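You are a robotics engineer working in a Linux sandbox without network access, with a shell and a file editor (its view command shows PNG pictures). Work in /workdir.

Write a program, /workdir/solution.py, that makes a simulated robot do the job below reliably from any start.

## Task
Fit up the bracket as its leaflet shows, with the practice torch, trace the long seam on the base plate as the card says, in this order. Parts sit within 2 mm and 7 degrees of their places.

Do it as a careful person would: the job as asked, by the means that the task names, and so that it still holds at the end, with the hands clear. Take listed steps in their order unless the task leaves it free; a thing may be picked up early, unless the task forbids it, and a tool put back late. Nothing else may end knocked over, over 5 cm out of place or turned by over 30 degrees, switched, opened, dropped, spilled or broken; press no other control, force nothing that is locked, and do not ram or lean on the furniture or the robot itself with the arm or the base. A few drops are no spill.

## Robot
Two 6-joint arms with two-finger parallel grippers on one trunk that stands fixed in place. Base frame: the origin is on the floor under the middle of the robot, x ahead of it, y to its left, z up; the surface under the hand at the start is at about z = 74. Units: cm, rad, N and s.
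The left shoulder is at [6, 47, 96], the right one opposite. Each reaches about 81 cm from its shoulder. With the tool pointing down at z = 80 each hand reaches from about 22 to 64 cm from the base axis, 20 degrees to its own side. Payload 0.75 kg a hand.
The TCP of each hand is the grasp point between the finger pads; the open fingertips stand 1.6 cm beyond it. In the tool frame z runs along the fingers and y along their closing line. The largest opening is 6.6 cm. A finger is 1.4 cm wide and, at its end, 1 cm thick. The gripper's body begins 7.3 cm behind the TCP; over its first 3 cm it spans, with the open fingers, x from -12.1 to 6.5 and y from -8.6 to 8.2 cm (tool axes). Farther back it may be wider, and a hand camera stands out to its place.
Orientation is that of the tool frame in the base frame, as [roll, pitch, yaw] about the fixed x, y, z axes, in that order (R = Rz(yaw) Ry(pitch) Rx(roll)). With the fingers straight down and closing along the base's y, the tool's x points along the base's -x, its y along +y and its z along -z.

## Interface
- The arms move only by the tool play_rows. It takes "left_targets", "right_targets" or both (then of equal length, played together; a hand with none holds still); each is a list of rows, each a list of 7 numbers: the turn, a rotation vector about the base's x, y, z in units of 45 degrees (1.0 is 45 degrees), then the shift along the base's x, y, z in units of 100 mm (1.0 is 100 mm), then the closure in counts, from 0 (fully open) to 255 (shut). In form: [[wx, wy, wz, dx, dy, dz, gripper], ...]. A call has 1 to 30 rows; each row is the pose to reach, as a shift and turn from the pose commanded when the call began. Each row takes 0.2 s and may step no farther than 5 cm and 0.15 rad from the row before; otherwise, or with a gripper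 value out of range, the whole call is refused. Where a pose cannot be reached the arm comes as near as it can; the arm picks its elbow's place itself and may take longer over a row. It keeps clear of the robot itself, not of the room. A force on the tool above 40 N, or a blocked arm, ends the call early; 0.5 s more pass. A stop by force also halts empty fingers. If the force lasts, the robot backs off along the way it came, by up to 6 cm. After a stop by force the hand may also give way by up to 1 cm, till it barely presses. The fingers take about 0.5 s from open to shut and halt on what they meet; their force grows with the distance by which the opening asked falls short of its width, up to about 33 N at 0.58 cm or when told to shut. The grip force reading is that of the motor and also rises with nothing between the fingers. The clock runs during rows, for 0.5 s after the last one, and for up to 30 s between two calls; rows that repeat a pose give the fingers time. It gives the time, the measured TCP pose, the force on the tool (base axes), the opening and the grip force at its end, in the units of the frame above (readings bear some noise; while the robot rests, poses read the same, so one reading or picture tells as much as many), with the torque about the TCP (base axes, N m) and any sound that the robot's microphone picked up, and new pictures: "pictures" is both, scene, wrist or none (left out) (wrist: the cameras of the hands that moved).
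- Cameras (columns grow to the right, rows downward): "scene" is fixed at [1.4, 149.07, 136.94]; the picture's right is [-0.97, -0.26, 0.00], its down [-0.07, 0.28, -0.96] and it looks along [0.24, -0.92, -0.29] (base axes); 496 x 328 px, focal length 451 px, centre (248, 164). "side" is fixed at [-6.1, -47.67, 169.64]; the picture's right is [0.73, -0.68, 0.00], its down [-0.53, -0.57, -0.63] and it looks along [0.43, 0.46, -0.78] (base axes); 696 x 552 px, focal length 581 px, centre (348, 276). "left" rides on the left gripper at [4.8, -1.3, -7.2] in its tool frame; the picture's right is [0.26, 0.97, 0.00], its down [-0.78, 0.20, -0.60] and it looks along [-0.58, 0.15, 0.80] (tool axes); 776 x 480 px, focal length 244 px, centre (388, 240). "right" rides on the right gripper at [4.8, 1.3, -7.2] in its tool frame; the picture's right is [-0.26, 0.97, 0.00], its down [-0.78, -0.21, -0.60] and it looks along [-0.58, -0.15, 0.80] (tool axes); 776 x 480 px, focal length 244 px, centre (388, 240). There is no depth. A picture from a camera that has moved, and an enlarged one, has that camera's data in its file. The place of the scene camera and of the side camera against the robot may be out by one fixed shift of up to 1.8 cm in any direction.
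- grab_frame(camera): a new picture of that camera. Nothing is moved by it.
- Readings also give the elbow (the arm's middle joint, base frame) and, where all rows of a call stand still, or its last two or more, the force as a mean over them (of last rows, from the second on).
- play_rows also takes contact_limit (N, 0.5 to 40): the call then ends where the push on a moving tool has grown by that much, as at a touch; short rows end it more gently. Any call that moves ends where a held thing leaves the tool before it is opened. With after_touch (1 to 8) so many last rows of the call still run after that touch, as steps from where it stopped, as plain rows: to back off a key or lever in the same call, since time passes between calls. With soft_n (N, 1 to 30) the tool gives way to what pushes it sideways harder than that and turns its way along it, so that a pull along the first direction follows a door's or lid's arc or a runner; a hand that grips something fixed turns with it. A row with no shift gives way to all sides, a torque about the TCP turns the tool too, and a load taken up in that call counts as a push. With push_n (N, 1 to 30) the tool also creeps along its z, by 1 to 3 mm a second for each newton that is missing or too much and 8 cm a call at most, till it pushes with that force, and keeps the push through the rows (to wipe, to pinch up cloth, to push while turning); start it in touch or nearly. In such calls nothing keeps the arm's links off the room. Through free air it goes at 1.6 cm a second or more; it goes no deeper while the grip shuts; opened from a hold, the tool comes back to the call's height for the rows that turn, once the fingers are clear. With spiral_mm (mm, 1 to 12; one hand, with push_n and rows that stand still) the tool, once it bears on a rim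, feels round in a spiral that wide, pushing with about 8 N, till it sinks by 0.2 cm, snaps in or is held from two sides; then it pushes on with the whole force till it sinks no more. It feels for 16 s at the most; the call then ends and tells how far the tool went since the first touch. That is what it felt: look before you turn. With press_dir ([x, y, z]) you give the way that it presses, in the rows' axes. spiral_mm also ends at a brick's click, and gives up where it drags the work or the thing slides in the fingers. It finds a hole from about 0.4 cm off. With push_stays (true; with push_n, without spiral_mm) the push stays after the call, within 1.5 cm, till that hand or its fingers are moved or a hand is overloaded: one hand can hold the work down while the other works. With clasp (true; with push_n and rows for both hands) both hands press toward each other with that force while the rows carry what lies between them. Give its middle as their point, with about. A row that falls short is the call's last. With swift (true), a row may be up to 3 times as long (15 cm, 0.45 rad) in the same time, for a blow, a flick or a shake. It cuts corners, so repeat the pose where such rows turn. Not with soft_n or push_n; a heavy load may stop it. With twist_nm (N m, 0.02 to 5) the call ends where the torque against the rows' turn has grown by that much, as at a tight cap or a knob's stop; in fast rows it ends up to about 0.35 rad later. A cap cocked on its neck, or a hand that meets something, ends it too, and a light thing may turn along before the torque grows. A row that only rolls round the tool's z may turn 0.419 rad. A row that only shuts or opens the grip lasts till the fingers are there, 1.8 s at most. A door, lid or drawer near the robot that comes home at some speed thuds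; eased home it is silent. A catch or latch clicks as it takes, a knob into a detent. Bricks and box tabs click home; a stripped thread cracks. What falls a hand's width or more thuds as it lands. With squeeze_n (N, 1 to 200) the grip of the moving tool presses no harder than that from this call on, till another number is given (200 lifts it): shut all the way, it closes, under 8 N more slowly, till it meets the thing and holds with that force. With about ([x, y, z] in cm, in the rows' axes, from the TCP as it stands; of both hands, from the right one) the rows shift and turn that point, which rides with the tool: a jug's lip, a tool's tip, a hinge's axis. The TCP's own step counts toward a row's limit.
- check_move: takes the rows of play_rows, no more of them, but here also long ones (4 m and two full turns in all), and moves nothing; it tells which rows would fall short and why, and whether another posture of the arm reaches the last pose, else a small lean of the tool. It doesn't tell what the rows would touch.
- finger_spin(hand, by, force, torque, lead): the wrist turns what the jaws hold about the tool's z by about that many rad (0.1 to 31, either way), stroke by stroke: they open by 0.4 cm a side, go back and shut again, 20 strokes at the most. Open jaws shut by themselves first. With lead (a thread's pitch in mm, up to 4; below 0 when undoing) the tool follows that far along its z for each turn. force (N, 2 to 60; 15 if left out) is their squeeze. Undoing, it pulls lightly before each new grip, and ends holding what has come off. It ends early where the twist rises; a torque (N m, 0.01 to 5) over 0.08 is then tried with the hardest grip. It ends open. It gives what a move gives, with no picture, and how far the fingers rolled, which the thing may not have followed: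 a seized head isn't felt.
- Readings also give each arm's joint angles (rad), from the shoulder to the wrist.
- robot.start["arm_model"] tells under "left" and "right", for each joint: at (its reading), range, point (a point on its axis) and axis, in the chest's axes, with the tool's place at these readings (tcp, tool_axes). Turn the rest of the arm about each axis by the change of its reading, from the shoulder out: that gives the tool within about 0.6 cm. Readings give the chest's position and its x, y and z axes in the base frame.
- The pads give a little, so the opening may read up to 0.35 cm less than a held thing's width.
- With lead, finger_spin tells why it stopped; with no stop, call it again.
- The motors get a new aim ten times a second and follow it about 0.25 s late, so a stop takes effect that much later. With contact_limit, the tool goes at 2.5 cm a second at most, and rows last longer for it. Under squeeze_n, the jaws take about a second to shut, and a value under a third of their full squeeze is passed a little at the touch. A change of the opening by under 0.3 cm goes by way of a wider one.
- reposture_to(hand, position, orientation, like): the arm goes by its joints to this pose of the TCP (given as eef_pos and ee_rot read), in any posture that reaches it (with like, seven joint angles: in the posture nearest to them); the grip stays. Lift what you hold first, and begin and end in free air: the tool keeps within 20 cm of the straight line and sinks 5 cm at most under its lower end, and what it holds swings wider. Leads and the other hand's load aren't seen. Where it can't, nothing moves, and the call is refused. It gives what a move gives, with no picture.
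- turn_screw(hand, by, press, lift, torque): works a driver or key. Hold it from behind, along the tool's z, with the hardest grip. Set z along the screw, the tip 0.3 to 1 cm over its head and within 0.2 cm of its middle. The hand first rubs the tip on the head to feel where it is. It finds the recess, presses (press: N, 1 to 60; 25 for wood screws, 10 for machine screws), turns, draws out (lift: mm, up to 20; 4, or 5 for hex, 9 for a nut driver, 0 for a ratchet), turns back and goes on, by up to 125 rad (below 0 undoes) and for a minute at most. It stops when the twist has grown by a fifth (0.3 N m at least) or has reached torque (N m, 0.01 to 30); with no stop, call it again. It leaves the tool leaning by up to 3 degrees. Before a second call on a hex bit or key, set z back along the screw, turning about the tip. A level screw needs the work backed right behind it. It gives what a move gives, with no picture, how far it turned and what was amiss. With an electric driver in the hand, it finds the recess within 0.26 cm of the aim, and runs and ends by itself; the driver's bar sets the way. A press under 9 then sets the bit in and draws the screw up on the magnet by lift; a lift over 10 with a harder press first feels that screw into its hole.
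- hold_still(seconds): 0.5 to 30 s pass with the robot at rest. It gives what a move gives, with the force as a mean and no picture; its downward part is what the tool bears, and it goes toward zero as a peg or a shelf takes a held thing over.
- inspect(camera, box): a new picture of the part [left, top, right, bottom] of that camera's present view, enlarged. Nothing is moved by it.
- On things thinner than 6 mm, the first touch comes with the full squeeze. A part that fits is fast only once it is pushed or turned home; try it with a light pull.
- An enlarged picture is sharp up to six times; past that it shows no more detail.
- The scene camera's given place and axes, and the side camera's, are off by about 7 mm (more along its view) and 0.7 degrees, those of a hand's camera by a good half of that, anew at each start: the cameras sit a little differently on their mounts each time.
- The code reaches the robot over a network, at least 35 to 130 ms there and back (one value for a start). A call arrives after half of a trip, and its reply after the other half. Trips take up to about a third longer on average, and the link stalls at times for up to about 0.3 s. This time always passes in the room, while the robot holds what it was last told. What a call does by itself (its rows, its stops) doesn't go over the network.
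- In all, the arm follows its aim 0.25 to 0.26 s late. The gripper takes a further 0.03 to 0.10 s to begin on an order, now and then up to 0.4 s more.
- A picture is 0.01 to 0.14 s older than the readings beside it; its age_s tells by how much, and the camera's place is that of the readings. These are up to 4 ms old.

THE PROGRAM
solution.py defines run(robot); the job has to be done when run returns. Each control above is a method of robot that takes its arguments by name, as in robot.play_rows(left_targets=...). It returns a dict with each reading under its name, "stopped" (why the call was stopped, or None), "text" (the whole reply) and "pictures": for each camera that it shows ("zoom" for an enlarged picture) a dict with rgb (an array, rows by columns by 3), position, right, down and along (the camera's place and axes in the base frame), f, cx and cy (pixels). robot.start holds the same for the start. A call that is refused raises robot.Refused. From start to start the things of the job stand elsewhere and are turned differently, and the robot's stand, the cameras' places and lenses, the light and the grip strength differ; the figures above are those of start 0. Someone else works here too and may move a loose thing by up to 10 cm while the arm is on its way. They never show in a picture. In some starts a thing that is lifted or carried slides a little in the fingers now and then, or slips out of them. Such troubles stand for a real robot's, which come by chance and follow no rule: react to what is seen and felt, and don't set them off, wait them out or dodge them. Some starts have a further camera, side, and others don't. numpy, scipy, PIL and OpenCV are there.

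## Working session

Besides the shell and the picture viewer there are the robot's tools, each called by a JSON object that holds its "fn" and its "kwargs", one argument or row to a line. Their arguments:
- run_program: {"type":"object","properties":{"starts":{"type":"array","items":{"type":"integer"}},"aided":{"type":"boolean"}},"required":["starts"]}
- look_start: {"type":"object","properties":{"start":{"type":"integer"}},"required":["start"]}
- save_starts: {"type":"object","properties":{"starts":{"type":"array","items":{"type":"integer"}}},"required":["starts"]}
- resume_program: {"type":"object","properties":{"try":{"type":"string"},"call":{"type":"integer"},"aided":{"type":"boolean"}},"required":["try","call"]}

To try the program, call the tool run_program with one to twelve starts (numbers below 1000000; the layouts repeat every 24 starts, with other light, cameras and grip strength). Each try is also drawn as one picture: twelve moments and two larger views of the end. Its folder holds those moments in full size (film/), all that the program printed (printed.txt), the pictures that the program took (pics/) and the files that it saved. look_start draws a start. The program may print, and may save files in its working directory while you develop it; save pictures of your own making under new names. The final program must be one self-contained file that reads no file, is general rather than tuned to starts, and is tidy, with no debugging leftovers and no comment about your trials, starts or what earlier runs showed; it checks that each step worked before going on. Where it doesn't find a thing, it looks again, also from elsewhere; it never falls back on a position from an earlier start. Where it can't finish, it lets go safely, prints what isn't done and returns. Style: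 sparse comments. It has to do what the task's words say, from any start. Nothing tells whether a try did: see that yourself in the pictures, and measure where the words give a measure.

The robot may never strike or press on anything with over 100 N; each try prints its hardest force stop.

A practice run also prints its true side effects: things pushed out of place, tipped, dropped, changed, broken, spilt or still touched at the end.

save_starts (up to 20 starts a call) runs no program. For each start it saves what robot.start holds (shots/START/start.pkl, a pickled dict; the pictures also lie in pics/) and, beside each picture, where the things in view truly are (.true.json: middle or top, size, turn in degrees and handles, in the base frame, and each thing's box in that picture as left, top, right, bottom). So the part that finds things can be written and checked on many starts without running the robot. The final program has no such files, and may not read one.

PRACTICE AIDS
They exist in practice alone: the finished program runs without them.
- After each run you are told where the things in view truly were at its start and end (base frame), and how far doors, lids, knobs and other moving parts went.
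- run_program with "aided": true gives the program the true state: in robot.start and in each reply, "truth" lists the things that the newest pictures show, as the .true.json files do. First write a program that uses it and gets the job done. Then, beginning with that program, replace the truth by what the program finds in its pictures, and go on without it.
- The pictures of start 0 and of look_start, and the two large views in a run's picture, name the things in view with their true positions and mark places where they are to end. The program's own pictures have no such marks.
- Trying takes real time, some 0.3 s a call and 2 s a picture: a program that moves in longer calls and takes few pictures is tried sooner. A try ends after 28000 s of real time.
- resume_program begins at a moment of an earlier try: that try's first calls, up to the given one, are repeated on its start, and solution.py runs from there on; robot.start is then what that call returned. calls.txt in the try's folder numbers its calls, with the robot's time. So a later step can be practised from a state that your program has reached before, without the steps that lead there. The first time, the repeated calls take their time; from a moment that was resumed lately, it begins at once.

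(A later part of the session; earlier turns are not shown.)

```bash
cd /workdir; cat src/m_skills.py
```

```text
# ---------------------------------------------------------------- handling

PARKED = {'left': np.array([-0.25, -0.45, 1.9, 0, 1.35, 0]), 'right': np.array([0.25, -0.45, 1.9, 0, 1.35, 0])}


class Hands(Planner):
    def __init__(self, robot):
        super().__init__(robot)
        self.taken, self.placed = set(), {}

    def park(self, hand):
        if abs(self.arms[hand].q - PARKED[hand]).max() > 0.1:
            self.travel(hand, PARKED[hand])

    def reach(self, hand, T):
        """Travel to a pose, the other arm making way if need be."""
        goal, rival = self.joints(hand, T), other(hand)
        if leeway(goal) < -0.1:
            raise Trouble(f'the {hand} hand cannot reach there')
        if not self.held(rival):
            path = self.steps(hand, self.arms[hand].q, goal)
            if self.room(hand, path, self.skin(hand), [(shape, T) for shape, T in self.arm_bulk(rival)], 4, -99).min() < 4:
                self.park(rival)
        self.travel(hand, goal)
        self.check_hold(hand)

    def shape_hand(self, hand, opening):
        """Set the opening of an empty hand, away from all that its fingers could touch."""
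        skin = np.vstack([hand_skin(hand, width) for width in np.linspace(self.arms[hand].width, opening, 4)])
        if self.room(hand, self.arms[hand].q[None], skin, self.obstacles(hand)) < 0.5:
            self.park(hand)
        self.grip(hand, opening)

    def watch(self, hand, points, skip=(), sweep=(), floor=TABLE, stay=True):
        """Bring a free hand to where its camera has a good view of the points, across the other hand's view."""
        arm, middle, count, uniform = self.arms[hand], points.mean(0), 900, self.rng.uniform
        along = unit(unit(middle - SHOULDER[hand]) - uniform(0, 1.2, (count, 1)) ** 2 * EZ + self.rng.normal(size=(count, 3)) * 0.6)
        turns = tool_axes(along, np.cross(EZ, along) + self.rng.normal(size=(count, 3)) * 0.4)
        mount = self.where(hand + ' camera', hand)
        ahead = mount[:3, 3] + uniform(15, 40, (count, 1)) * (EZ - uniform(0, 0.4, (count, 1)) * EX)
        q = np.vstack([arm.q] * stay + [self.joints(hand, pose(middle, turns) @ pose(-ahead), 1)])
        q = q[leeway(q) > 0.05]
        q = q[self.room(hand, q, hand_skin(hand, MOST_OPEN), self.obstacles(hand) + list(sweep), 5, floor) > 3.5]
        eyes = self.true_pose(hand, q) @ mount
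        local, sight = apply(inv(eyes), points), middle - eyes[:, :3, 3]
        seen = self.lenses[hand].shows(local, 15)
        for shape, T in hand_bulk(hand, inv(mount), arm.width)[1:]:
            seen[seen] = ~hidden(local[seen], shape, T, 0)
        for (k, point), (shape, T) in itertools.product(enumerate(points), self.obstacles(hand, skip)):
            seen[:, k] &= ~hidden(eyes[:, :3, 3] - point, shape, shifted(T, -point), -0.05)
        crossing = norm(np.cross(unit(sight), unit(middle - self.where(other(hand) + ' camera')[:3, 3])), axis=1)
        change = norm(unit(sight) - unit(middle - self.where(hand + ' camera')[:3, 3]), axis=1)
        merit = seen.mean(1) ** 2 * (0.5 + crossing) / (norm(sight, axis=1) + 14)
        merit *= 1 - 0.25 * (q != arm.q).any(1) if stay else ramp(change, 0, 0.6)
        for best in q[np.argsort(-merit)[:3]]:
            if (best == arm.q).all():
                return
            path = self.route(hand, best)
            if path is not None:
                self.play(hand, path)
                return

    def outline(self, name):
        skin = SKINS.get(kind_of(name), shape_of(name).corners)
        return apply(self.where(name), skin[::len(skin) // 30 + 1])

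    def study(self, name, cameras):
        """Look at a thing and what is round it. Gives the best share of its edges that was seen."""
        shares = [self.take_in(picture).get(name) for picture in self.close_ups(cameras, self.outline(name), 4)]
        return max([share for share in shares if share is not None], default=None)

    def check_lean(self, name, pictures):
        """A plate in its slots stands upright or leans well over. Gives its share of each picture."""
        T = now = self.belief.local[name] @ spun(EX, -np.arcsin(self.belief.local[name][2, 1]))
        if name in self.placed:
            T = self.placed[name].pose
        differs = abs(twist_of(inv(T) @ now) * [0, 8, 8, 1, 1, 1.5]).max() > 0.3
        self.belief.put(name, self.belief.parent[name], T, 0.012, 0.05 if name in self.placed else 0.1)
        shares = self.hunt(name, [T, now] if differs else [T], pictures, [name], -1)
        if any(0 < share < 0.6 for share in shares):
            upright = self.belief.saved()
            self.belief.loosen(name, [0.05, 0, 0], 0.04)
            leaning = self.hunt(name, T @ spun(EX, [-0.42, -0.28, -0.15, 0.15, 0.28, 0.42]), pictures, [name], sum(shares) + 0.2)
            if leaning:
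                return leaning
            self.belief.restore(upright)
        return shares

    def ground(self, name):
        """A loose thing rests on what is under it and does not sink into that. A plate that is nearly level is level."""
        if name in FIXTURES or self.belief.parent[name]:
            return
        up = self.where(name)[:3, :3] @ RESTS[kind_of(name)][0, 2, :3]
        if name in ('base', *PLATES) and np.ptp((shape_of(name).corners @ self.where(name)[:3, :3].T)[:, :2] @ up[:2]) < 0.35 < abs(up[2]):
            self.belief.loosen(name, 0.02, 0)
            self.belief.measure(self.belief.frame(name)[1][:2], np.cross(up, EZ * up[2])[:2], 0.002)
        for attempt in range(3):
            T, J = self.belief.frame(name)
            points = apply(T, SKINS[kind_of(name)])
            gaps, raised = distances(np.stack([points, points + 0.1 * EZ]), self.scenery([name]), 1)
            lowest = np.where(raised - gaps > 0.09, gaps, np.inf).argmin()
            if -0.6 < gaps[lowest] < (-0.04 if attempt else 0.7):
                self.belief.loosen(name, 0, gaps[lowest] / 2 * EZ, pose(R=T[:3, :3].T))
                self.belief.measure((adjoint(pose(-points[lowest])) @ J)[5:], -gaps[[lowest]], 0.04)

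    def allow_slip(self, name, turn, shift):
        """A held thing may turn and slide in the plane of the pads. A plate that is held by its faces hardly tilts."""
        hand = self.belief.parent[name]
        tilt = 0.03 if self.arms[hand].width < 0.7 else 0.15
        self.belief.loosen(name, turn * np.array([tilt, 1, tilt]), shift * np.array([1, 0.1, 1]), self.where(hand, name))

    def far_slides(self, name, pictures, count=30000):
        """Of all ways that a held thing can sit between the fingers, those that the pictures suggest."""
        hand, shape = self.belief.parent[name], shape_of(name)
        pinched = self.rng.choice(apply(self.where(name, hand), SKINS[kind_of(name)]), count) * [1, 0, 1]
        slides = pose(self.rng.uniform(-6, 1, (count, 1)) * EZ) @ spun(EY, self.rng.uniform(-np.pi, np.pi, count)) @ pose(-pinched)
        places, views = self.where(hand) @ slides @ self.where(name, hand), [self.clues(picture, name) for picture in pictures]
        merits = sum(view.edged(shape, places, 0.6, self.rng) * view.painted(shape, places, 0.6) for view in views)
        return slides[distinct(places, merits, shape.corners[::3], 1.5, 12)]

    def find_in_hand(self, name, cameras, points=None):
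        """See how a held thing sits, and hunt for it where it has slid. Gives each camera's share of it."""
        hand = self.belief.parent[name]
        pictures = self.close_ups(cameras, self.outline(name) if points is None else points, 4)
        self.allow_slip(name, 0.02, 0.08)
        shares = {picture.camera: self.take_in(picture).get(name) for picture in pictures}
        pictures = [picture for picture in pictures if shares[picture.camera] is not None]
        shares = {picture.camera: shares[picture.camera] for picture in pictures}
        if min(shares.values(), default=1) < 0.45 or max(shares.values(), default=1) < 0.55:
            before = self.belief.saved()
            self.allow_slip(name, 0.12, 0.4)
            slides = nudge(self.rng.normal(size=(24, 6)) * [0, 0.4, 0, 0.8, 0, 0.8] * np.linspace(0, 1, 24)[:, None] ** 0.5)
            if len(shares) > 1 and max(shares.values()) < 0.5:
                slides = np.concatenate([slides, self.far_slides(name, pictures)])
            bar = max(sum(shares.values()) + 0.25, 0.6 * len(shares))
            found = self.hunt(name, slides @ self.where(name, hand), pictures[::-1], [name], bar)
            note('hunted', name, shares, found)
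            if found:
                return dict(zip(shares, found[::-1]))
            self.belief.restore(before)
            if max(shares.values()) < 0.5:
                raise Lost(f'the {name} is not seen in the hand')
        return shares

    def close_on(self, name, hand, grasp, place):
        """Shut a hand on a thing, as if that were at the place. Gives how the thing then sits in the hand."""
        giver, like = self.belief.parent[name], inv(self.where(name)) @ place

        def goal():
            return self.where(name) @ like @ grasp.pose

        self.shape_hand(hand, grasp.opening)
        self.reach(hand, backed(goal()))
        if giver in HANDS:
            if self.find_in_hand(name, [giver, hand]).get(hand, 1) < 0.45:
                raise Trouble(f'the {hand} hand does not make out the {name}')
        else:
            self.belief.loosen(name, [0, 0, 0.01], [0.1, 0.1, 0.02], pose(R=self.where(name)[:3, :3].T))
            share = self.study(name, [hand])
            if share is None or 0.3 < share < 0.5:
                self.watch(other(hand), self.outline(name), [name])
                share = self.study(name, [other(hand), 'side'])
            if (share or 0) < 0.5:
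                self.lose(name)
        back = self.clear_at(hand, name, like @ grasp.pose)
        self.slide(hand, backed(goal(), back))
        self.study(name, [hand, giver])
        self.settle(hand, backed(goal(), back), tolerance=0.15)
        self.slide(hand, goal(), 0.5, contact_limit=18)
        if gap(self.where(hand), goal())[0] > 0.7:
            self.slide(hand, backed(goal()))
            raise Trouble(f'the {hand} hand touched something on its way to the {name}')
        self.settle(hand, goal(), tolerance=0.1, upright=0.7)
        if giver is None:
            self.touch_down(hand, name)
        off = twist_of(inv(self.where(hand)) @ goal()) * [0, 1, 0, 1, 0, 1]
        if abs(self.grip(hand, 0) - grasp.width + 0.1) > 0.35:
            self.let_go(hand, grasp.opening)
            if giver in HANDS:
                raise Trouble(f'the {hand} hand missed the {name}')
            self.lose(name)
        return nudge(off) @ inv(grasp.pose)

    def pick(self, name, hand, grasp, run):
        """Take a thing from where it rests, or from the other hand."""
        giver = self.belief.parent[name]
        in_hand = self.close_on(name, hand, grasp, run[0])
        self.taken.add(name)
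        self.placed.pop(name, None)
        drag = (run[-1] - run[0])[:3, 3] * [1, 1, 0]
        if norm(drag) > 1:
            self.slide(hand, shifted(self.where(hand), drag + 0.3 * EZ), 0.5)
        self.belief.put(name, hand, in_hand, [0.006, 0.04, 0.006], [0.15, 0.015, 0.15])
        if giver in HANDS:
            self.steady(hand)
            self.let_go(giver, self.arms[giver].width + 1.6)
        else:
            self.slide(hand, shifted(self.where(hand), LIFT * EZ), 0.6)
        self.check_hold(hand)
        self.find_in_hand(name, [hand, giver])
        if giver is None and name in LOOKALIKES:
            pictures = self.close_ups([hand, other(hand), 'side'], self.outline(name), 3)
            self.hunt(name, self.belief.local[name] @ LOOKALIKES[name], pictures, [name], 0, 1)

    def straighten(self, name, place):
        """Set a leaning plate upright, by shutting the fingers on it where it should stand."""
        grasps = grasps_of(name)
        grasps = Grasp(*(values[grasps.width < 1] for values in grasps._replace(opening=grasps.opening + 2.2)))
        costs = np.array([self.fits(hand, name, grasps, place[None, None])[0] for hand in HANDS]) + grasps.cost / 3
        h, j = np.unravel_index(costs.argmin(), costs.shape)
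        if np.isfinite(costs[h, j]):
            self.close_on(name, HANDS[h], Grasp(*(values[j] for values in grasps)), place)
            self.let_go(HANDS[h], grasps.opening[j])
            self.belief.put(name, 'base', self.where(None, 'base') @ place, 0.02, 0.08)
            self.check_plates(HANDS[h])

    def check_plates(self, hand):
        """See whether the plates that stand in the base plate have come to lean."""
        plates = [name for name in PLATES if name in self.things and self.belief.parent[name] == 'base']
        if plates:
            pictures = self.close_ups([other(hand), 'side', hand], np.vstack([self.outline(name) for name in plates]), 2)
            for picture in pictures:
                self.take_in(picture)
            for name in plates:
                self.check_lean(name, pictures)

    def clear_at(self, hand, name, tool):
        """How far behind a grasp the fingertips are clear of the thing."""
        skin = apply(inv(tool), SKINS[kind_of(name)])
        return min(PAD_END + 0.4 - skin[abs(skin[:, 0]) < 1.5, 2].min(initial=1), BACK_OFF)

    def steady(self, hand):
        """Take up or give up a weight without moving."""
        self.play(hand, self.arms[hand].q[None])

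    def let_go(self, hand, opening):
        self.steady(hand)
        self.grip(hand, opening)
        self.slide(hand, backed(self.where(hand)), 0.7)

    def bring(self, name, runs, opens=True):
        """Get a thing into a hand that can take it along one of the runs. Gives the hand and the run."""
        for _ in range(10):
            step, cost = self.plan(name, runs(), opens)
            holder = self.belief.parent[name]
            if np.isinf(cost):
                self.unblock(name, runs, opens)
            elif step.action == 'finish':
                return step.hand, step.run
            elif step.action == 'lay':
                self.lay(name, holder, step.run[0])
            elif step.action == 'pass':
                self.reach(holder, step.run[0] @ self.where(holder, name))
                self.pick(name, step.hand, step.grasp, [self.where(name)])
            else:
                self.pick(name, step.hand, step.grasp, step.run)
        raise Trouble(f'no way to bring the {name} to its place')

    def put_down(self, name, home=None):
        """Lay a thing back where it was, if the hand can do that directly, or else on a free part of the table."""
        if home is not None and self.can_go(name, with_lift(home[None])):
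            return self.lay(name, self.belief.parent[name], home)
        places = self.free_places(name)
        hand, run = self.bring(name, lambda: with_lift(places))
        self.lay(name, hand, run[0])

    def in_the_way(self, name, possible):
        """The fewest movable things that have to go before something is possible."""
        def possible_without(gone):
            self.things = [thing for thing in everything if thing not in gone]
            result = possible()
            self.things = everything
            return result

        everything = self.things
        gone = [thing for thing in everything if thing not in (name, *FIXTURES) and self.belief.parent[thing] in (None, 'board')]
        if not possible_without(gone):
            return []
        for thing in sorted(gone, key=lambda thing: self.belief.parent[thing] is None):
            if possible_without(set(gone) - {thing}):
                gone.remove(thing)
        return gone

    def unblock(self, name, runs, opens):
        """Free the hand, or take away what is in the way, or push the thing to where it can be grasped."""
        def can_bring():
            return self.pickings(name, grasps)[1] and any(np.isfinite(self.fits(hand, name, grasps, runs(), opens)).any() for hand in HANDS)

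        def clear(things):
            for thing in things:
                if np.isfinite(self.plan(thing, with_lift(self.free_places(thing)))[1]):
                    self.put_down(thing)
                    return True

        grasps = grasps_of(kind_of(name))
        if self.belief.parent[name] in HANDS:
            done = clear([name])
        else:
            done = (clear(self.in_the_way(name, can_bring)) or self.shove(name)
                    or clear(self.in_the_way(name, lambda: self.plan_shove(name))))
        if not done:
            raise Trouble(f'no way to move the {name}')

    def shove(self, name):
        """Push a thing along with the fingertips. Tells whether there was a way to."""
        planned, start = self.plan_shove(name), self.where(name)
        if not planned:
            return False
        hand, stroke, opening, place = planned
        self.shape_hand(hand, opening)
        self.reach(hand, backed(stroke[0]))
        if (self.study(name, [hand, 'side']) or 0) < 0.5 or gap(start, self.where(name))[0] > 1:
            self.lose(name)
        moved = self.where(name) @ inv(start)
        stroke = shifted(stroke, (moved @ stroke[0] - stroke[0])[:3, 3])
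        self.settle(hand, backed(stroke[0], 1.2), tolerance=0.15)
        self.slide(hand, stroke[0], 0.5)
        self.touch_down(hand, name)
        self.play(hand, self.joints(hand, shifted(stroke, (self.where(hand) - stroke[0])[2, 3] * EZ)), push=2)
        note('shoved', (self.where(hand) - stroke[-1])[:3, 3], self.arms[hand].force, place[:3, 3])
        self.slide(hand, backed(stroke[-3]), 0.6)
        self.belief.put(name, None, place, [0.03, 0.03, 0.15], [0.6, 0.6, 0.1])
        self.taken.add(name)
        self.check_resting(name, hand)
        return True

    def touch_down(self, hand, name):
        """Bring fingertips that are just over what a thing lies on down onto that."""
        tips = apply(self.where(hand), hand_skin(hand, self.arms[hand].width)[:2 * len(FINGER_SKIN)])
        under, lower = distances(np.stack([tips, tips - 0.1 * EZ]), self.scenery([name]), 1).min(1)
        if under - lower > 0.09 and under < 0.4:
            self.slide(hand, shifted(self.where(hand), -(under + 0.05) * EZ), 0.1)

    def check_resting(self, name, hand):
        if (self.study(name, [hand, other(hand), 'side']) or 0) < 0.55:
            self.lose(name)
        self.ground(name)

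    def lay(self, name, hand, place):
        stands = name in PLATES and not let_fall(name, place)
        self.reach(hand, shifted(place, LIFT * EZ) @ self.where(hand, name))
        self.watch(other(hand), self.outline(name), [name])
        with contextlib.suppress(Lost):
            self.find_in_hand(name, [hand, other(hand)])
        self.slide(hand, shifted(place, 0.5 * EZ) @ self.where(hand, name), 0.5)
        self.settle(hand, shifted(place, 0.5 * EZ) @ self.where(hand, name), tolerance=0.15, turn=0.008 if stands else None)
        self.sink(hand, lambda height: shifted(place, height * EZ) @ self.where(hand, name))
        self.belief.put(name, None, shifted(place, -let_fall(name, place) * EZ), 0.02 if stands else 0.05, [0.3, 0.3, 0.05])
        self.let_go(hand, self.arms[hand].width + 1.6)
        self.check_resting(name, hand)

    def enter(self, hand, tool, rim, foot):
        """Take a held thing's foot past the rim of its opening: by the shoulder alone, so that it cannot drift."""
        arm, entry = self.arms[hand], self.joints(hand, tool(rim - 0.05))
        down = np.eye(6)[1] / -jacobian(hand, entry, foot)[5, 1]
        self.settle(hand, self.true_pose(hand, entry - 0.3 * down), foot, 0.05, 0.3)
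        note('over', (self.where(hand) - tool(rim))[:3, 3])
        drop = apply(self.where(hand) - tool(rim - 0.25), foot)[2]
        self.play(hand, np.linspace(arm.q, arm.q + drop * down, 6)[1:], rest=False)

    def sink(self, hand, tool, force=4, clicks=False):
        """Go on down to height 0, pressing a little where it sticks, and harder where a click is due."""
        def height():
            return (self.where(hand) - tool(0))[2, 3]

        push = 0
        self.heard.clear()
        for _ in range(16):
            before = height()
            self.slide(hand, tool(max(before - 0.35, -0.2)), 0.12, rest=False, push=push)
            note('sink', push, round(height(), 2), self.arms[hand].force)
            if before - height() < 0.12:
                push += 4
            if self.clicked() or push > (20 if clicks and height() < 1 else force if height() > 0.15 else 0):
                return

    def clicked(self):
        return any('snap' in sound or 'click' in sound for sound in self.heard)

    def seat(self, name, seat):
        def runs():
            return self.where(seat.parent) @ seat_runs(name, seat)

        hand, run = self.bring(name, runs)
        seated, cameras = inv(self.where(seat.parent)) @ run[0], [hand, other(hand), 'side']
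        is_pin, corners = kind_of(name) == 'pin', shape_of(name).corners

        def tool(height, away=0.0):
            return self.where(seat.parent) @ shifted(seated, height * EZ + away * seat.away) @ self.where(hand, name)

        self.reach(hand, tool(seat.depth + 2.5, 1.5))
        points = apply(run[0] @ inv(self.where(name)), self.outline(name))
        self.watch(other(hand), points, [name])
        self.look(hand)
        self.find_in_hand(name, cameras)
        for attempt in range(5):
            if not self.can_go(name, runs()):
                return self.slide(hand, shifted(self.where(hand), LIFT * EZ))
            self.slide(hand, tool(seat.depth + 0.9, 0.4), 0.6, rest=False)
            self.slide(hand, tool(seat.depth + 0.35), 0.2)
            if self.find_in_hand(name, cameras[:2]).get(other(hand), 0) < 0.5 or attempt in (2, 4):
                self.watch(other(hand), points, [name], stay=False)
                self.look(other(hand))
                self.find_in_hand(name, cameras[:2])
            self.enter(hand, tool, seat.depth, apply(self.where(name, hand), -seat.depth * EZ * (name != 'base')))
            self.sink(hand, tool, 4 if name in PLATES else 8, is_pin)
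            self.find_in_hand(name, cameras[:2])
            heights = apply(self.where(name, seat.parent) - seated, corners)[:, 2]
            note('down', apply(self.where(name, seat.parent) - seated, corners).mean(0), heights.max(), self.arms[hand].force)
            if heights.max() < (1.0 if is_pin else 0.25):
                break
            self.slide(hand, shifted(self.where(hand), EZ * (seat.depth + 0.6 - heights.min())), 0.3)
        else:
            raise Trouble(f'the {name} does not go in')
        self.belief.attach(name, seat.parent)
        self.placed[name] = seat
        self.let_go(hand, self.arms[hand].width + 1.6)
        self.belief.loosen(name, 0.06, 0.12)
        self.study(name, [other(hand), hand])
        self.check_plates(hand)
        note('seated', twist_of(inv(seated) @ self.where(name, seat.parent)))
        if is_pin and not self.clicked():
            self.press(name)

    def press(self, name):
        """Press a pin home with shut fingertips."""
        tips = fingertips(range(0, 360, 20), 0)

        def top():
            return pose(apply(self.where(name), 2.4 * EZ))

        costs = np.array([self.fits(hand, name, tips, with_lift(top()[None]))[0] for hand in HANDS]) + tips.cost
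        h, j = np.unravel_index(costs.argmin(), costs.shape)
        hand = HANDS[h]
        if np.isinf(costs[h, j]):
            raise Trouble(f'no way to press the {name}')

        def goal(height):
            return shifted(top() @ tips.pose[j], height * EZ)

        self.shape_hand(hand, 0)
        self.reach(hand, goal(3))
        self.look(hand)
        self.slide(hand, goal(0.8))
        self.study(name, [hand])
        self.settle(hand, goal(0.5), tolerance=0.12)
        self.sink(hand, lambda height: goal(height - 0.5), 8, True)
        self.steady(hand)
        self.slide(hand, goal(3))
        self.belief.loosen(name, 0.05, [0.05, 0.05, 0.4])
        self.study(name, [hand])
        note('pressed', self.where(name, 'base')[:3, 3])
```

```bash
cd /workdir; cat src/h_eyes.py src/d_belief.py; cat src/p_job.py
```

```text
# ---------------------------------------------------------------- looking

class Eyes(Rig):
    def __init__(self, robot):
        super().__init__(robot)
        pictures = robot.start['pictures']
        self.lenses = {camera: Picture(camera, pictures[camera]) for camera in HANDS + ('side', 'scene') if camera in pictures}
        for camera, lens in self.lenses.items():
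            if camera in HANDS:
                self.belief.put(camera + ' camera', camera, inv(self.arms[camera].pose) @ lens.given, 0.005, 0.35)
            else:
                self.belief.put(camera + ' camera', None, lens.given, 0.009, 0.9)

    def box_round(self, camera, point, span, eye=None):
        """The part of a camera's view that shows about that many cm round a point, or None."""
        lens = self.lenses[camera]
        local = apply(inv(self.where(camera + ' camera') if eye is None else eye), point)
        if not lens.shows(local, 8):
            return None
        half = lens.size / 2 * np.clip(span * lens.f / local[2] / lens.size[1], 1 / 6, 1)
        middle = np.clip(lens.pixels(local), half, lens.size - half)
        return [int(v) for v in np.r_[middle - half, middle + half]]

    def picture(self, camera, box=None):
        if box is None or box[2] - box[0] > 0.9 * self.lenses[camera].size[0]:
            return Picture(camera, self.robot.grab_frame(camera=camera)['pictures'][camera])
        return Picture(camera, self.robot.inspect(camera=camera, box=box)['pictures']['zoom'])

    def screens(self, camera, step=None):
        """All that may hide something from a camera: name, and shape, pose and margin."""
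        def seen(name):
            return self.belief.relative(name, camera + ' camera', step)[0]
        found = [(name, (shape_of(name), seen(name), -0.015)) for name in self.things]
        for hand, arm in self.arms.items():
            margin = 0.12 if hand == camera else 0.25
            found += [(f'{hand} finger {k}', (FINGERS[k][1], seen(f'{hand} finger {k}'), margin)) for k in (-1, 1)]
            if hand != camera:
                found += [(hand, (PALM[hand], seen(hand), 0.2))]
                found += [(hand, (LIMB, seen(None) @ T, 0)) for T in limbs(hand, arm.q)]
        return found

    def observe(self, picture, names, least=0.5):
        """Fit the named things to a picture, leaving out those that it does not bear out. Gives their shares."""
        shapes = {name: FINGERS[int(name.split()[-1])][0] if 'finger' in name else shape_of(name) for name in names}
        found = {}
        while shapes:
            shares, update = fit(self.belief, picture, shapes, lambda step: self.screens(picture.camera, step), self.rng)
            found.update({name: share for name, (share, _) in shares.items()})
            if not shares:
                break
            worst = min(shares, key=shares.get)
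            if found[worst] >= least:
                self.belief.accept(*update)
                break
            del shapes[worst]
        return found

    def hunt(self, frame, starts, pictures, names, bar, enough=0.8):
        """Fit the pictures from each of these starts for a frame. Keeps and gives the best fit, if it passes the bar."""
        before = self.belief.saved()
        best = bar, None, before
        for start in starts:
            self.belief.local[frame] = start
            found = [self.observe(picture, names).get(names[0], 0) for picture in pictures]
            if sum(found) > best[0]:
                best = sum(found), found, self.belief.saved()
            self.belief.restore(before)
            if best[0] > enough * len(pictures):
                break
        self.belief.restore(best[2])
        return best[1]

    def close_ups(self, cameras, points, border):
        span = np.ptp(points, axis=0).max() + 2 * border
        boxes = {camera: self.box_round(camera, points.mean(0), span) for camera in cameras if camera in self.lenses}
        return [self.picture(camera, box) for camera, box in boxes.items() if box]

    def take_in(self, picture):
        """Fit all that is known to a picture. Where a hand's camera has lost its bearings, hunt for them."""
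        hand, found = picture.camera, self.observe(picture, self.things)
        outside = {name: share for name, share in found.items() if self.belief.parent[name] != hand and kind_of(name) != 'pin'}
        if hand in HANDS and max(outside.values(), default=1) < 0.55:
            span = self.belief.span[hand]
            twists = self.rng.multivariate_normal(np.zeros(6), 2 * self.belief.P[span, span], 8, check_valid='ignore')
            for name in sorted(outside, key=outside.get)[:-3:-1]:
                if self.hunt(hand, self.where(hand) @ nudge(twists), [picture], [name], 0.7):
                    return self.observe(picture, self.things)
        return found

    def clues(self, picture, skip=None):
        """What a picture shows besides the robot and the things that are known."""
        eye = self.where(picture.camera + ' camera')
        columns, rows = (np.arange(2, size, 5) for size in picture.size)
        rays = picture.rays(grid(rows, columns)[:, ::-1])
        points = rays * ((eye[2, 3] - TABLE - 4.5) / np.maximum(-rays @ eye[2, :3], 0.05))[:, None]
        free, unexplained = np.ones(len(points), bool), np.ones(picture.size[::-1], 'u1')
        for name, (shape, T, margin) in self.screens(picture.camera):
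            if name != skip:
                free[free] = ~hidden(points[free], shape, T, margin)
            if name != skip and name in self.things:
                for u, v in picture.pixels(apply(T, edges_in_view(picture, shape, T, [], 1500)[:, :3])):
                    cv2.circle(unexplained, (round(u), round(v)), 2, 0, -1)
        free = cv2.resize(free.reshape(len(rows), -1).astype('f4'), picture.size.tolist())
        return Clues(picture, eye, free, unexplained)

    def look(self, camera):
        return self.take_in(self.picture(camera))

    def calibrate(self, hand):
        """Find how the hand's camera sits, by the fingers' edges."""
        for picture in [self.picture(hand)] + self.close_ups([hand], apply(self.where(hand), [-EZ]), 3):
            self.observe(picture, [f'{hand} finger {k}' for k in (-1, 1)])


# ---------------------------------------------------------------- what is known, and how well

class Belief:
    """A Kalman filter over a tree of frames. Each frame's error is a twist in its own axes."""

    def __init__(self):
        self.parent, self.local, self.span, self.values = {}, {}, {}, {}
        self.P = np.zeros((0, 0))

    def saved(self):
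        return copy.deepcopy(vars(self))

    def restore(self, state):
        vars(self).update(copy.deepcopy(state))

    def claim(self, name, size):
        if name not in self.span:
            self.span[name] = slice(len(self.P), len(self.P) + size)
            self.P = np.pad(self.P, (0, size))
        span = self.span[name]
        self.P[span] = self.P[:, span] = 0
        return span

    def put(self, name, parent, T, turn, shift):
        """Start a frame afresh; its spreads are given along the parent's axes."""
        self.claim(name, 6)
        self.parent[name], self.local[name] = parent, T
        self.loosen(name, turn, shift, pose(R=T[:3, :3].T))

    def fix(self, name, parent, T):
        self.parent[name], self.local[name] = parent, T

    def unknowns(self, name, size):
        span = self.claim(name, size)
        self.P[span, span], self.values[name] = np.eye(size), np.zeros(size)

    def rewrite(self, name, J):
        """The frame's error becomes J times the present errors."""
        span, rows = self.span[name], J @ self.P
        self.P[span], self.P[:, span] = rows, rows.T
        self.P[span, span] = rows @ J.T

    def attach(self, name, parent):
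        T, J = self.relative(name, parent)
        self.rewrite(name, J)
        self.fix(name, parent, T)

    def loosen(self, name, turn, shift, about=np.eye(4)):
        A = adjoint(about) * np.r_[np.broadcast_to(turn, 3), np.broadcast_to(shift, 3)]
        self.P[self.span[name], self.span[name]] += A @ A.T

    def frame(self, name, step=None):
        """The pose of a frame, and the base-frame twist that each error gives it."""
        if name is None:
            return np.eye(4), np.zeros((6, len(self.P)))
        T, J = self.frame(self.parent[name], step)
        T = T @ self.local[name]
        if name in self.span:
            if step is not None:
                T = T @ nudge(step[self.span[name]])
            J[:, self.span[name]] += adjoint(T)
        return T, J

    def where(self, name, seen_from=None):
        return inv(self.frame(seen_from)[0]) @ self.frame(name)[0]

    def relative(self, name, seen_from, step=None):
        (A, JA), (B, JB) = self.frame(seen_from, step), self.frame(name, step)
        return inv(A) @ B, adjoint(inv(B)) @ (JB - JA)

    def gain(self, H, info):
        PH = self.P @ H.T
        return PH @ np.linalg.solve(np.eye(len(H)) + info @ H @ PH, np.eye(len(H)))

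    def accept(self, step, H, info):
        self.P -= self.gain(H, info) @ info @ H @ self.P
        self.P = (self.P + self.P.T) / 2
        for name, span in self.span.items():
            if name in self.values:
                self.values[name] += step[span]
            else:
                self.local[name] = self.local[name] @ nudge(step[span])

    def measure(self, H, miss, spread):
        info = np.diag(np.broadcast_to(spread, len(H)) ** -2.0)
        self.accept(self.gain(H, info) @ info @ miss, H, info)

    def spread(self, name, seen_from, point=(0, 0, 0)):
        """Covariance of a point of one frame, as seen from another, in the first one's axes."""
        H = (adjoint(pose(-np.asarray(point, float))) @ self.relative(name, seen_from)[1])[3:]
        return H @ self.P @ H.T


# ---------------------------------------------------------------- the job

SEAM = np.array([[-5.55, 1.35, 0.3], [6.89, 1.35, 0.3]])
BEAD = grid(np.arange(-4, 5.4, 0.15), [1.2], [0.45])
ORDER = ('base', 'pin 0', 'pin 1', 'web', 'gusset', 'end')
OVER_JIG = Shape().solid(grid((-13, 13), (-5.2, 5.2), (1.2, 12)), None)


def seat_runs(name, seat):
    seated = seat.pose @ like_poses(kind_of(name))
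    return np.stack([seated, shifted(seated, seat.away + EZ * (seat.depth + 1.5))], 1)


def seam_runs():
    """Poses of the torch on the base plate from the gusset to the end plate, for each slope and each roll about the nozzle."""
    tips = np.linspace(*SEAM + [[0.65, -0.24, 0.14], [-0.65, -0.24, 0.14]], 3)
    runs = []
    for slope, roll in itertools.product(rad([40, 45, 50]), rad(np.arange(0, 360, 15))):
        middle = rot(-EX * (slope - np.pi / 4)) @ rot(NOZZLE * roll)
        side = np.cross(middle @ NOZZLE, EX)
        runs.append([pose(tip, rot(side * lean) @ middle) @ pose(-TIP) for tip, lean in zip(tips, rad([-21, 0, 21]))])
    return np.array(runs)


class Job(Survey):
    def __init__(self, robot):
        super().__init__(robot)
        self.traced = False

    def clear_seam_runs(self):
        runs = self.where('base') @ seam_runs()
        body = SKINS['torch'][norm(SKINS['torch'] - TIP, axis=1) > 7]
        return runs[distances(apply(runs, body), self.scenery(['torch']), 2).min((1, 2)) > 1.2]

    def bead(self, cameras):
        """Which points of the seam the cameras see, and which of them show the yellow bead."""
        seen, yellow = np.zeros((2, len(BEAD)), bool)
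        for picture in self.close_ups(cameras, apply(self.where('base'), BEAD), 3):
            if self.take_in(picture).get('base', 0) >= 0.6:
                points = apply(self.where('base', picture.camera + ' camera'), BEAD + np.array([0, -0.1, 0.1])[:, None, None] * [0, 1, 1])
                clear = picture.shows(points[0]) & ~np.any([hidden(points[0], shape, T, margin + 0.1)
                                                            for _, (shape, T, margin) in self.screens(picture.camera)], 0)
                paint = cv2.remap(tint_of(picture.blurred(1), YELLOW), picture.pixels(points).astype('f4'), None, cv2.INTER_LINEAR)
                seen, yellow = seen | clear, yellow | clear & (paint.max(0) > 0.4)
        return seen, yellow

    def check_bead(self):
        """See that the bead is whole, from more places where some of it does not show."""
        seen, yellow = self.bead([*HANDS, 'side'])
        for hand in HANDS:
            if not yellow.all():
                self.watch(hand, apply(self.where('base'), BEAD[~yellow] + 0.14 * EY), stay=False)
                seen, yellow = np.array([seen, yellow]) | self.bead([hand])
        note('bead', seen.mean(), yellow.mean())
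        self.traced = (yellow == seen).all()
        if not self.traced:
            raise Trouble('the bead has gaps')

    def trace(self):
        hand, run = self.bring('torch', self.clear_seam_runs, False)
        first, last = (self.where(None, 'base') @ T @ pose(TIP) for T in run[::2])
        tips = np.concatenate([[first], between(first, last, 72)])
        cameras = [hand, other(hand), 'side']

        def tool(tip, standoff=0.0):
            return self.where('base') @ tip @ pose(-TIP - standoff * NOZZLE) @ self.where(hand, 'torch')

        def creep(goal, step):
            self.slide(hand, goal, step, apply(self.where('torch', hand), TIP))

        def look():
            self.find_in_hand('torch', cameras, apply(self.where('torch'), [TIP, TIP - 5 * NOZZLE]))
            note('tip', apply(self.where('torch', 'base'), TIP))
            return apply(self.where('torch', 'base'), TIP)

        self.reach(hand, tool(first, 5))
        sweep = [part for q in self.joints(hand, tool(tips[::18])) for part in self.arm_bulk(hand, q=q)]
        self.watch(other(hand), apply(self.where('base'), tips[::8, :3, 3]), ['torch'], sweep)
        self.look(hand)
        self.look(other(hand))
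        for attempt in range(3):
            for standoff in (2.0, 0.8):
                look()
                creep(tool(first, standoff), 0.25)
            look()
            point = apply(self.where('torch', hand), TIP)
            self.settle(hand, tool(first, 0.4), point, 0.1, 1)
            creep(tool(first), 0.1)
            self.settle(hand, tool(first), point, 0.1, 1)
            misses = [look()[1:] - SEAM[0, 1:]]
            for part in np.split(tips[1:], [20, 42, 64]):
                for piece in np.array_split(part, len(part) // 8):
                    self.play(hand, self.joints(hand, tool(piece)), rest=len(part) < 10, learn=True)
                misses.append(look()[1:] - SEAM[0, 1:])
            creep(tool(last, 4), 0.2)
            note('misses', norm(misses, axis=1))
            if norm(misses, axis=1).max() < 0.47:
                break
            self.play(hand, self.joints(hand, tool(tips[::-3], 4)))
        self.check_plates(hand)

    def seated(self, name):
        if name in PLATES:
            return self.height_in(name, SEATS[name]) < 0.19 and self.where(name, 'base')[2, 2] > np.cos(0.06)
        return any(self.height_in(name, seat) < 0.25 for seat in seats_of(name))

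    def make_way(self, name):
        """Take off the jig the loose things that are in a part's way."""
        space = [(OVER_JIG, self.where('jig'))]
        for thing in PARTS:
            if thing != name and (thing == 'torch' or min(self.height_in(thing, seat) for seat in seats_of(thing)) > 2):
                if distances(apply(self.where(thing), SKINS[kind_of(thing)]), space, 1, 0).min() < 0:
                    self.put_down(thing)

    def fit_pin(self):
        """Press home a pin that stands in its hole, or else set the one that is easier to start with."""
        pins, holes = [name for name in PARTS if kind_of(name) == 'pin'], list(PIN_SEATS)
        for name, seat in itertools.product(list(pins), PIN_SEATS):
            if self.height_in(name, seat) < 2:
                if not self.seated(name):
                    return self.press(name)
                pins.remove(name)
                holes = [hole for hole in holes if hole is not seat]
        costs = np.array([[min(self.plan(name, self.where('base') @ seat_runs(name, seat))[1], 99) for seat in holes] for name in pins])
        i, j = np.unravel_index((1.01 * costs + costs[::-1, ::-1]).argmin(), costs.shape)
        self.make_way(pins[i])
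        self.seat(pins[i], holes[j])

    def undone(self):
        steps = [name for name in ORDER if name not in self.things or not self.seated(name)]
        return steps + ['seam'] * (not self.traced)

    def next_step(self):
        step = self.undone()[0]
        note('STEP', step)
        self.traced = False
        for name in filter(None, map(self.held, HANDS)):
            if kind_of(name) != {'seam': 'torch'}.get(step, kind_of(step)):
                self.put_down(name)
        if step == 'seam':
            home = None if self.belief.parent['torch'] in HANDS else self.where('torch')
            self.trace()
            self.traced = True
            self.put_down('torch', home)
        elif kind_of(step) == 'pin':
            self.fit_pin()
        else:
            if step in PLATES and self.height_in(step, SEATS[step]) < 0.3:
                self.straighten(step, self.where('base') @ SEATS[step].pose)
            if not self.seated(step):
                self.make_way(step)
                self.seat(step, SEATS[step])

    def draw_back(self):
        """After a mishap: open the hands that hold nothing, and raise both from what they are near."""
        for hand, arm in self.arms.items():
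            if self.room(hand, arm.q[None], self.skin(hand), self.obstacles(hand)) < 1:
                with contextlib.suppress(Trouble):
                    self.slide(hand, shifted(self.where(hand), LIFT * EZ) if self.held(hand) else backed(self.where(hand)), 0.5)

    def empty_hands(self):
        for name in filter(None, map(self.held, HANDS)):
            self.put_down(name)

    def work(self):
        troubles = []
        for _ in range(30):
            try:
                self.survey()
                if not self.undone() and not any(map(self.held, HANDS)):
                    return self.check_bead()
                if troubles[-2:] == troubles[-1:] * 2 != []:
                    self.empty_hands()
                for _ in range(10):
                    if self.undone():
                        self.next_step()
                self.empty_hands()
            except Trouble as trouble:
                note('TROUBLE', repr(trouble))
                troubles.append(str(trouble))
                if troubles[-5:] == troubles[-1:] * 5 and not isinstance(trouble, Lost):
                    raise
                self.draw_back()

    def leave(self):
        """Lay down what the hands still hold, and take them away."""
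        for hand in HANDS:
            with contextlib.suppress(Trouble):
                if self.held(hand):
                    self.put_down(self.held(hand))
                self.park(hand)


def run(robot):
    job = Job(robot)
    try:
        for hand in HANDS:
            job.go_to_lookout(hand, *LOOKOUTS[0][hand])
            job.calibrate(hand)
        job.work()
    except (Trouble, robot.Refused) as trouble:
        print('Stopped:', trouble)
    job.leave()
    if job.undone():
        print('Not done:', ', '.join(job.undone()))
```

```bash
cd /workdir; cat dv.py; cat src/y_dev.py; cat why.py tr.sh tq.sh tt.py sm.py
```

```text
import glob,os
from tools import *
np.set_printoptions(precision=2,suppress=True,linewidth=170)
def source(upto='z'): return ''.join(open(f).read() for f in sorted(glob.glob('/workdir/src/[a-w]_*.py')) if os.path.basename(f)[0]<=upto)
for _f in sorted(glob.glob('/workdir/src/[a-w]_*.py')): exec(compile(open(_f).read(),_f,'exec'))
def draw(picture,items,blockers=[],im=None):
    im=picture.rgb.copy() if im is None else im
    for shape,T,col in items:
        m=edges_in_view(picture,shape,T,[b for b in blockers if b[1] is not T],1500)
        for u in picture.pixels(apply(T,m[:,:3])): cv2.circle(im,tuple(int(round(a*16)) for a in u),10,col,-1,cv2.LINE_AA,4)
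    return im
def readT(r,h): return pose(r[h+'_eef_pos'],Rotation.from_euler('xyz',r[h+'_ee_rot']).as_matrix())
def readq(r,h): return joints_for(h,readT(r,h))
class Fake: pass
def restore(run,call,cls=None):
    d=glob.glob(f'/workdir/runs/{run}*'.replace('$*',''))[0];L=pickle.load(open(d+'/log.pkl','rb'));S=pickle.load(open(d+'/states.pkl','rb'))
    f=Fake();f.start=dict(L[0][2]);f.start['pictures']={k:{**v,'rgb':cv2.imdecode(v['rgb'],1)} for k,v in f.start['pictures'].items()}
    r=(cls or globals().get('Job') or Hands)(f);s=S[max(k for k in S if k<=call)]
    r.belief.__dict__.update(s['belief']);r.belief.P=r.belief.P.astype(float);r.things=s['things']
    for h in HANDS: r.arms[h].__dict__.update(s['arms'][h])
    r.__dict__.update(s.get('rest',{}));r.placed={n:Seat(*v) for n,v in r.placed.items()}
    r.log=L
    return r
def logged_picture(r,call):
    n,kw,rep=r.log[call];v=list(rep['pictures'].values())[0]
    return Picture(kw['camera'],{**v,'rgb':cv2.imdecode(v['rgb'],1)})


# ================================================================ DEV ONLY
import pickle, time, traceback, sys
np.set_printoptions(precision=2, suppress=True, linewidth=200)


class Recorder:
    def __init__(self, robot):
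        self.robot, self.start, self.Refused, self.log = robot, robot.start, robot.Refused, [('start', {}, self.slim(robot.start))]
        self.truth = robot.start.get('truth')
        self.last = robot.start

    def slim(self, r):
        r = dict(r)
        r['pictures'] = {k: {**v, 'rgb': cv2.imencode('.jpg', v['rgb'], [cv2.IMWRITE_JPEG_QUALITY, 97, cv2.IMWRITE_JPEG_SAMPLING_FACTOR, cv2.IMWRITE_JPEG_SAMPLING_FACTOR_444])[1]} for k, v in (r.get('pictures') or {}).items()}
        return r

    def __getattr__(self, name):
        def call(**kw):
            r = getattr(self.robot, name)(**kw)
            self.log.append((name, kw, self.slim(r)))
            if r.get('truth'): self.truth = r['truth']
            if 'clock' in r and 'left_eef_pos' in r: self.last = r
            for k in r.get('text', '').split('\n'):
                if any(w in k for w in ('click', 'thud', 'sound', 'hear', 'crack')): note('SOUND', k)
            if r.get('stopped'): note('STOP', r['stopped'][:150])
            return r
        return call


REC = None
TRACE = []
def note(*a):
    TRACE.append(' '.join([f'[{len(REC.log) - 1 if REC else 0}]'] + [str(x) for x in a]))


def overlay(rig, picture, names, found):
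    im = picture.rgb.copy()
    im = (255 * (im / 255) ** 0.7).astype('u1')
    screens = rig.screens(picture.camera)
    for n in names:
        shape = FINGERS[int(n.split()[-1])][0] if 'finger' in n else shape_of(n)
        T = rig.where(n, picture.camera + ' camera')
        m = edges_in_view(picture, shape, T, [b for k, b in screens if k != n], 400)
        col = (0, 255, 0) if found.get(n, 0) >= 0.5 else (255, 0, 255)
        for u in picture.pixels(apply(T, m[:, :3])): cv2.circle(im, tuple(int(round(a * 16)) for a in u), 12, col, -1, cv2.LINE_AA, 4)
    cv2.putText(im, f'{len(REC.log) - 1} {picture.camera} ' + ' '.join(f'{k}:{v:.2f}' for k, v in found.items()), (4, 16), 0, 0.5, (255, 255, 0), 1, cv2.LINE_AA)
    cv2.imwrite(f'o{len(REC.log) - 1:04d}_{picture.camera}.jpg', im[..., ::-1])


_observe = Eyes.observe
def observe(self, picture, names, *a, **k):
    before = {n: self.where(n, picture.camera + ' camera') for n in names}
    found = _observe(self, picture, names, *a, **k)
    if sys._getframe(2).f_code.co_name == 'hunt': return found
    note('see', picture.camera, f'x{picture.f / self.lenses[picture.camera].f:.1f}', ' '.join(
        f"{n}:{v:.2f}/{gap(before[n], self.where(n, picture.camera + ' camera'))[0]:.2f}" for n, v in found.items()))
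    overlay(self, picture, names, found)
    return found
Eyes.observe = observe


def harness(robot, body):
    global REC
    REC = Recorder(robot)
    t = time.process_time()
    try:
        body(REC)
    except Exception:
        note(traceback.format_exc()); print(traceback.format_exc()[-150:])
    note('cpu', round(time.process_time() - t))
    open('trace.txt', 'w').write('\n'.join(TRACE) + '\n')
    pickle.dump(REC.log, open('log.pkl', 'wb'))
    pickle.dump(STATES, open('states.pkl', 'wb'))


JIGS = [(51,-17),(55,-20),(53,-9),(46,-3),(51,-22),(53,-16),(51.5,-19.2),(52,-13),(50,-16),(57,-17),(51.9,-19),(49,-19),(54,-21),(51,-19),(57,-4),(50,-9),(57,-24),(47,-15),(56,6),(52,-13),(58,-21),(47,-18),(51.5,-19),(52,-20)]


def traced(cls, name, describe):
    inner = getattr(cls, name)
    def outer(self, *a, **k):
        t = time.process_time()
        result = inner(self, *a, **k)
        note(name, describe(self, result, *a, **k), f'({time.process_time() - t:.1f}s)' if time.process_time() - t > 1 else '')
        return result
    setattr(cls, name, outer)


def tilt_of(T): return round(np.degrees(np.arccos(-T[2, 2])))
traced(Planner, 'plan', lambda s, r, n, *a: f'{n} {r[1]:.1f} {r[0].action} {r[0].hand} w{r[0].grasp.width:.1f} c{r[0].grasp.cost:.1f} z{r[0].grasp.pose[:3, 2]} p{r[0].grasp.pose[:3, 3]}')
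traced(Rig, 'travel', lambda s, r, h, q: f'{h} {s.where(h)[:3, 3]} tilt {tilt_of(s.where(h))} q{q}')
traced(Eyes, 'hunt', lambda s, r, f, st, p, n, *b: f'{f} {n} {r and np.array(r)} {s.belief.local[f][:3, 2]}')
traced(Rig, 'settle', lambda s, r, h, *a, **k: f'{h} left {r:.3f}')
traced(Rig, 'grip', lambda s, r, h, o, **k: f'{h} {o:.1f} -> {r} F{s.arms[h].force}')
traced(Rig, 'slide', lambda s, r, h, T, *a, **k: f'{h} miss {s.where(h)[:3, 3] - T[:3, 3]} F{s.arms[h].force} ')
traced(Hands, 'watch', lambda s, r, h, p, *a, **k: f"{h} dist {norm(s.where(h + ' camera')[:3, 3] - p.mean(0)):.0f}")


_play = Rig.play
def play(self, hand, path, *a, **k):
    q, b = self.arms[hand].q, self.arms[hand].bias
    r = _play(self, hand, path, *a, **k)
    if 0: note('  play', hand, 'want', ((path[-1] - q) * 1e3).round(1), 'got', ((self.arms[hand].q - q) * 1e3).round(1), 'bias', (b * 1e3).round(1))
    return r
Rig.play = play
def resumed(robot, run, call):
    import glob
    d = glob.glob(f'/workdir/runs/{run}')[0]; L = pickle.load(open(d + '/log.pkl', 'rb')); S = pickle.load(open(d + '/states.pkl', 'rb'))
    robot.start = dict(L[0][2]); robot.start['pictures'] = {k: {**v, 'rgb': cv2.imdecode(v['rgb'], 1)} for k, v in robot.start['pictures'].items()}
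    robot.log[:] = L[:call + 1]
    r = Job(robot); s = S[call]
    r.belief.__dict__.update(s['belief']); r.belief.P = r.belief.P.astype(float); r.things = s['things']
    for h in HANDS: r.arms[h].__dict__.update(s['arms'][h])
    r.__dict__.update(s.get('rest', {}))
    r.placed = {n: Seat(*v) for n, v in r.placed.items()}
    return r


STATES = {}
_take = Rig.take_readings
def snapshot(rig):
    import copy
    STATES[len(REC.log) - 1] = copy.deepcopy(dict(belief={**rig.belief.__dict__, 'P': rig.belief.P.astype('f4')}, arms={h: a.__dict__ for h, a in rig.arms.items()}, things=rig.things, rest={k: {n: tuple(s) for n, s in v.items()} if k == 'placed' else v for k, v in rig.__dict__.items() if k not in ('robot', 'belief', 'arms', 'where', 'lenses', 'things', 'rng')}))
def snapped(cls, name):
    inner = getattr(cls, name)
    def outer(self, *a, **k):
        snapshot(self)
        return inner(self, *a, **k)
    setattr(cls, name, outer)
snapped(Planner, 'plan'); snapped(Rig, 'route'); snapped(Eyes, 'observe')
import sys
from dv import *
def why(r,n,h,T=None):
    g=grasps_of(kind_of(n));T=r.where(n) if T is None else T;tools=T@g.pose
    a=r.arms[h];q=joints_for(h,tools);q2=joints_for(h,backed(tools));ok=(leeway(q)>0.04)&(leeway(q2)>0.04)&(apply(tools,PALM[h].corners[:16])[...,2].min(1)>TABLE+.5)
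    print(n,h,'grasps',len(ok),'reach',ok.sum());rows=[]
    for j in np.flatnonzero(ok):
        pts=apply(tools[j],hand_skin(h,g.opening[j]));d={m:distances(pts,[(shape_of(m),r.where(m))],3,0).min() for m in r.things if m!=n};d['table']=pts[:,2].min()-TABLE;d['stand']=distances(pts,[(STAND,np.eye(4))],3,0).min()
        m=min(d,key=d.get);rows.append((round(float(d[m]),2),m,g.width[j],round(g.cost[j],1),tools[j][:3,2]))
    for x in sorted(rows,key=lambda x:-x[0])[:4]: print('  ',x)
def load(run,c):
    r=restore(run+'$',c)
    for h in HANDS:
        if len(r.belief.values[h+' errors'])!=ERROR_SPREADS.size: r.belief.values[h+' errors']=np.zeros(ERROR_SPREADS.size)
    return r
if __name__=='__main__':
    r=load(sys.argv[1],int(sys.argv[2]))
    for h in HANDS: why(r,sys.argv[3],h)
#!/bin/bash
# tr.sh RUN lo hi [width]
python3 - "$@" <<'P'
import sys,re
run,lo,hi=sys.argv[1],int(sys.argv[2]),int(sys.argv[3]);w=int(sys.argv[4]) if len(sys.argv)>4 else 190
for l in open(f'/workdir/runs/{run}/trace.txt'):
    m=re.match(r'\[(\d+)\]',l)
    if m and lo<=int(m[1])<=hi: print(l.rstrip()[:w])
P
#!/bin/bash
# tq.sh RUN lo hi KEEP : trace with only the named things in 'see' lines
python3 - "$@" <<'P'
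import sys,re
run,lo,hi,keep=sys.argv[1],int(sys.argv[2]),int(sys.argv[3]),sys.argv[4].split(',')
out=[]
for l in open(f'/workdir/runs/{run}/trace.txt'):
    m=re.match(r'\[(\d+)\] (\w+)',l)
    if m and lo<=int(m[1])<=hi:
        l=re.sub(r'np.float64\((\d\.\d\d?)\d*\)',r'\1',l.rstrip())
        if m[2]=='see':
            f=[f'{a}:{b}' for a,b in re.findall(r'([a-z]+(?: \d)?):([\d./]+)',l) if a in keep]
            if not f: continue
            l=' '.join(l.split()[:4]+f)
        if m[2] in ('settle',) : continue
        out.append(re.sub(r'\s+',' ',l)[:150])
print('\n'.join(out))
P
import sys,pickle
L=pickle.load(open(f'/workdir/runs/{sys.argv[1]}/log.pkl','rb'));last=None
for c in range(int(sys.argv[3]),min(int(sys.argv[4])+1,len(L))):
    v=[(t['centre'],t['yaw'],t.get('tilt')) for t in L[c][2].get('truth',[]) or [] if sys.argv[2] in t['name']]
    if v and v!=last: print(c,v);last=v
import sys,glob,re
for d in sorted(glob.glob(f'/workdir/runs/{sys.argv[1]}*')):
    out=[];last=None
    for l in open(d+'/trace.txt'):
        m=re.match(r'\[(\d+)\] (STEP|DROP|shoved|TROUBLE|missing|cpu|SOUND|STOP|misses|bead|hunted|hunt|plan|Traceback)(.*)',l)
        if re.match(r'\w*(Error|Refused)',l): out.append(l.strip()[:120])
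        if not m: continue
        c,k,t=m.groups();t=t.strip()
        if k=='missing': t='' if t=='[] []' else 'miss'+re.sub(r"['\[\] ]",'',t)
        elif k=='STEP': t=f'|{c} {t}'
        elif k=='SOUND': t=t[7:]
        elif k=='plan': w=t.replace('pin ','pin').split();t=w[2]+w[3][0].upper() if w[2] in('pass','lay') else ''
        elif k=="TROUBLE": t=f"!{c} "+re.sub(r"the | is not.*|[\x27()]","",t)[:60]
        elif k in ("STOP","DROP","shoved"): t=k
        elif k=='hunt': t='hunt:'+t.split()[0] if t.split()[0] in ('left','right') and 'None' not in t else ''
        elif k=='hunted': t='' if t.endswith('None') else 'slid'
        elif k=='misses': t='tip'+max(re.findall(r'[\d.]+',t),key=float)
        elif k=='bead': t='bead'+'/'.join(x[:4] for x in t.split())
        else: t=k+t
        if t and t!=last: out.append(t);last=t
    s=' '.join(out);print(d.split('_')[-1],s if len(s)<520 else s[:450]+' ... '+s[-60:])
```

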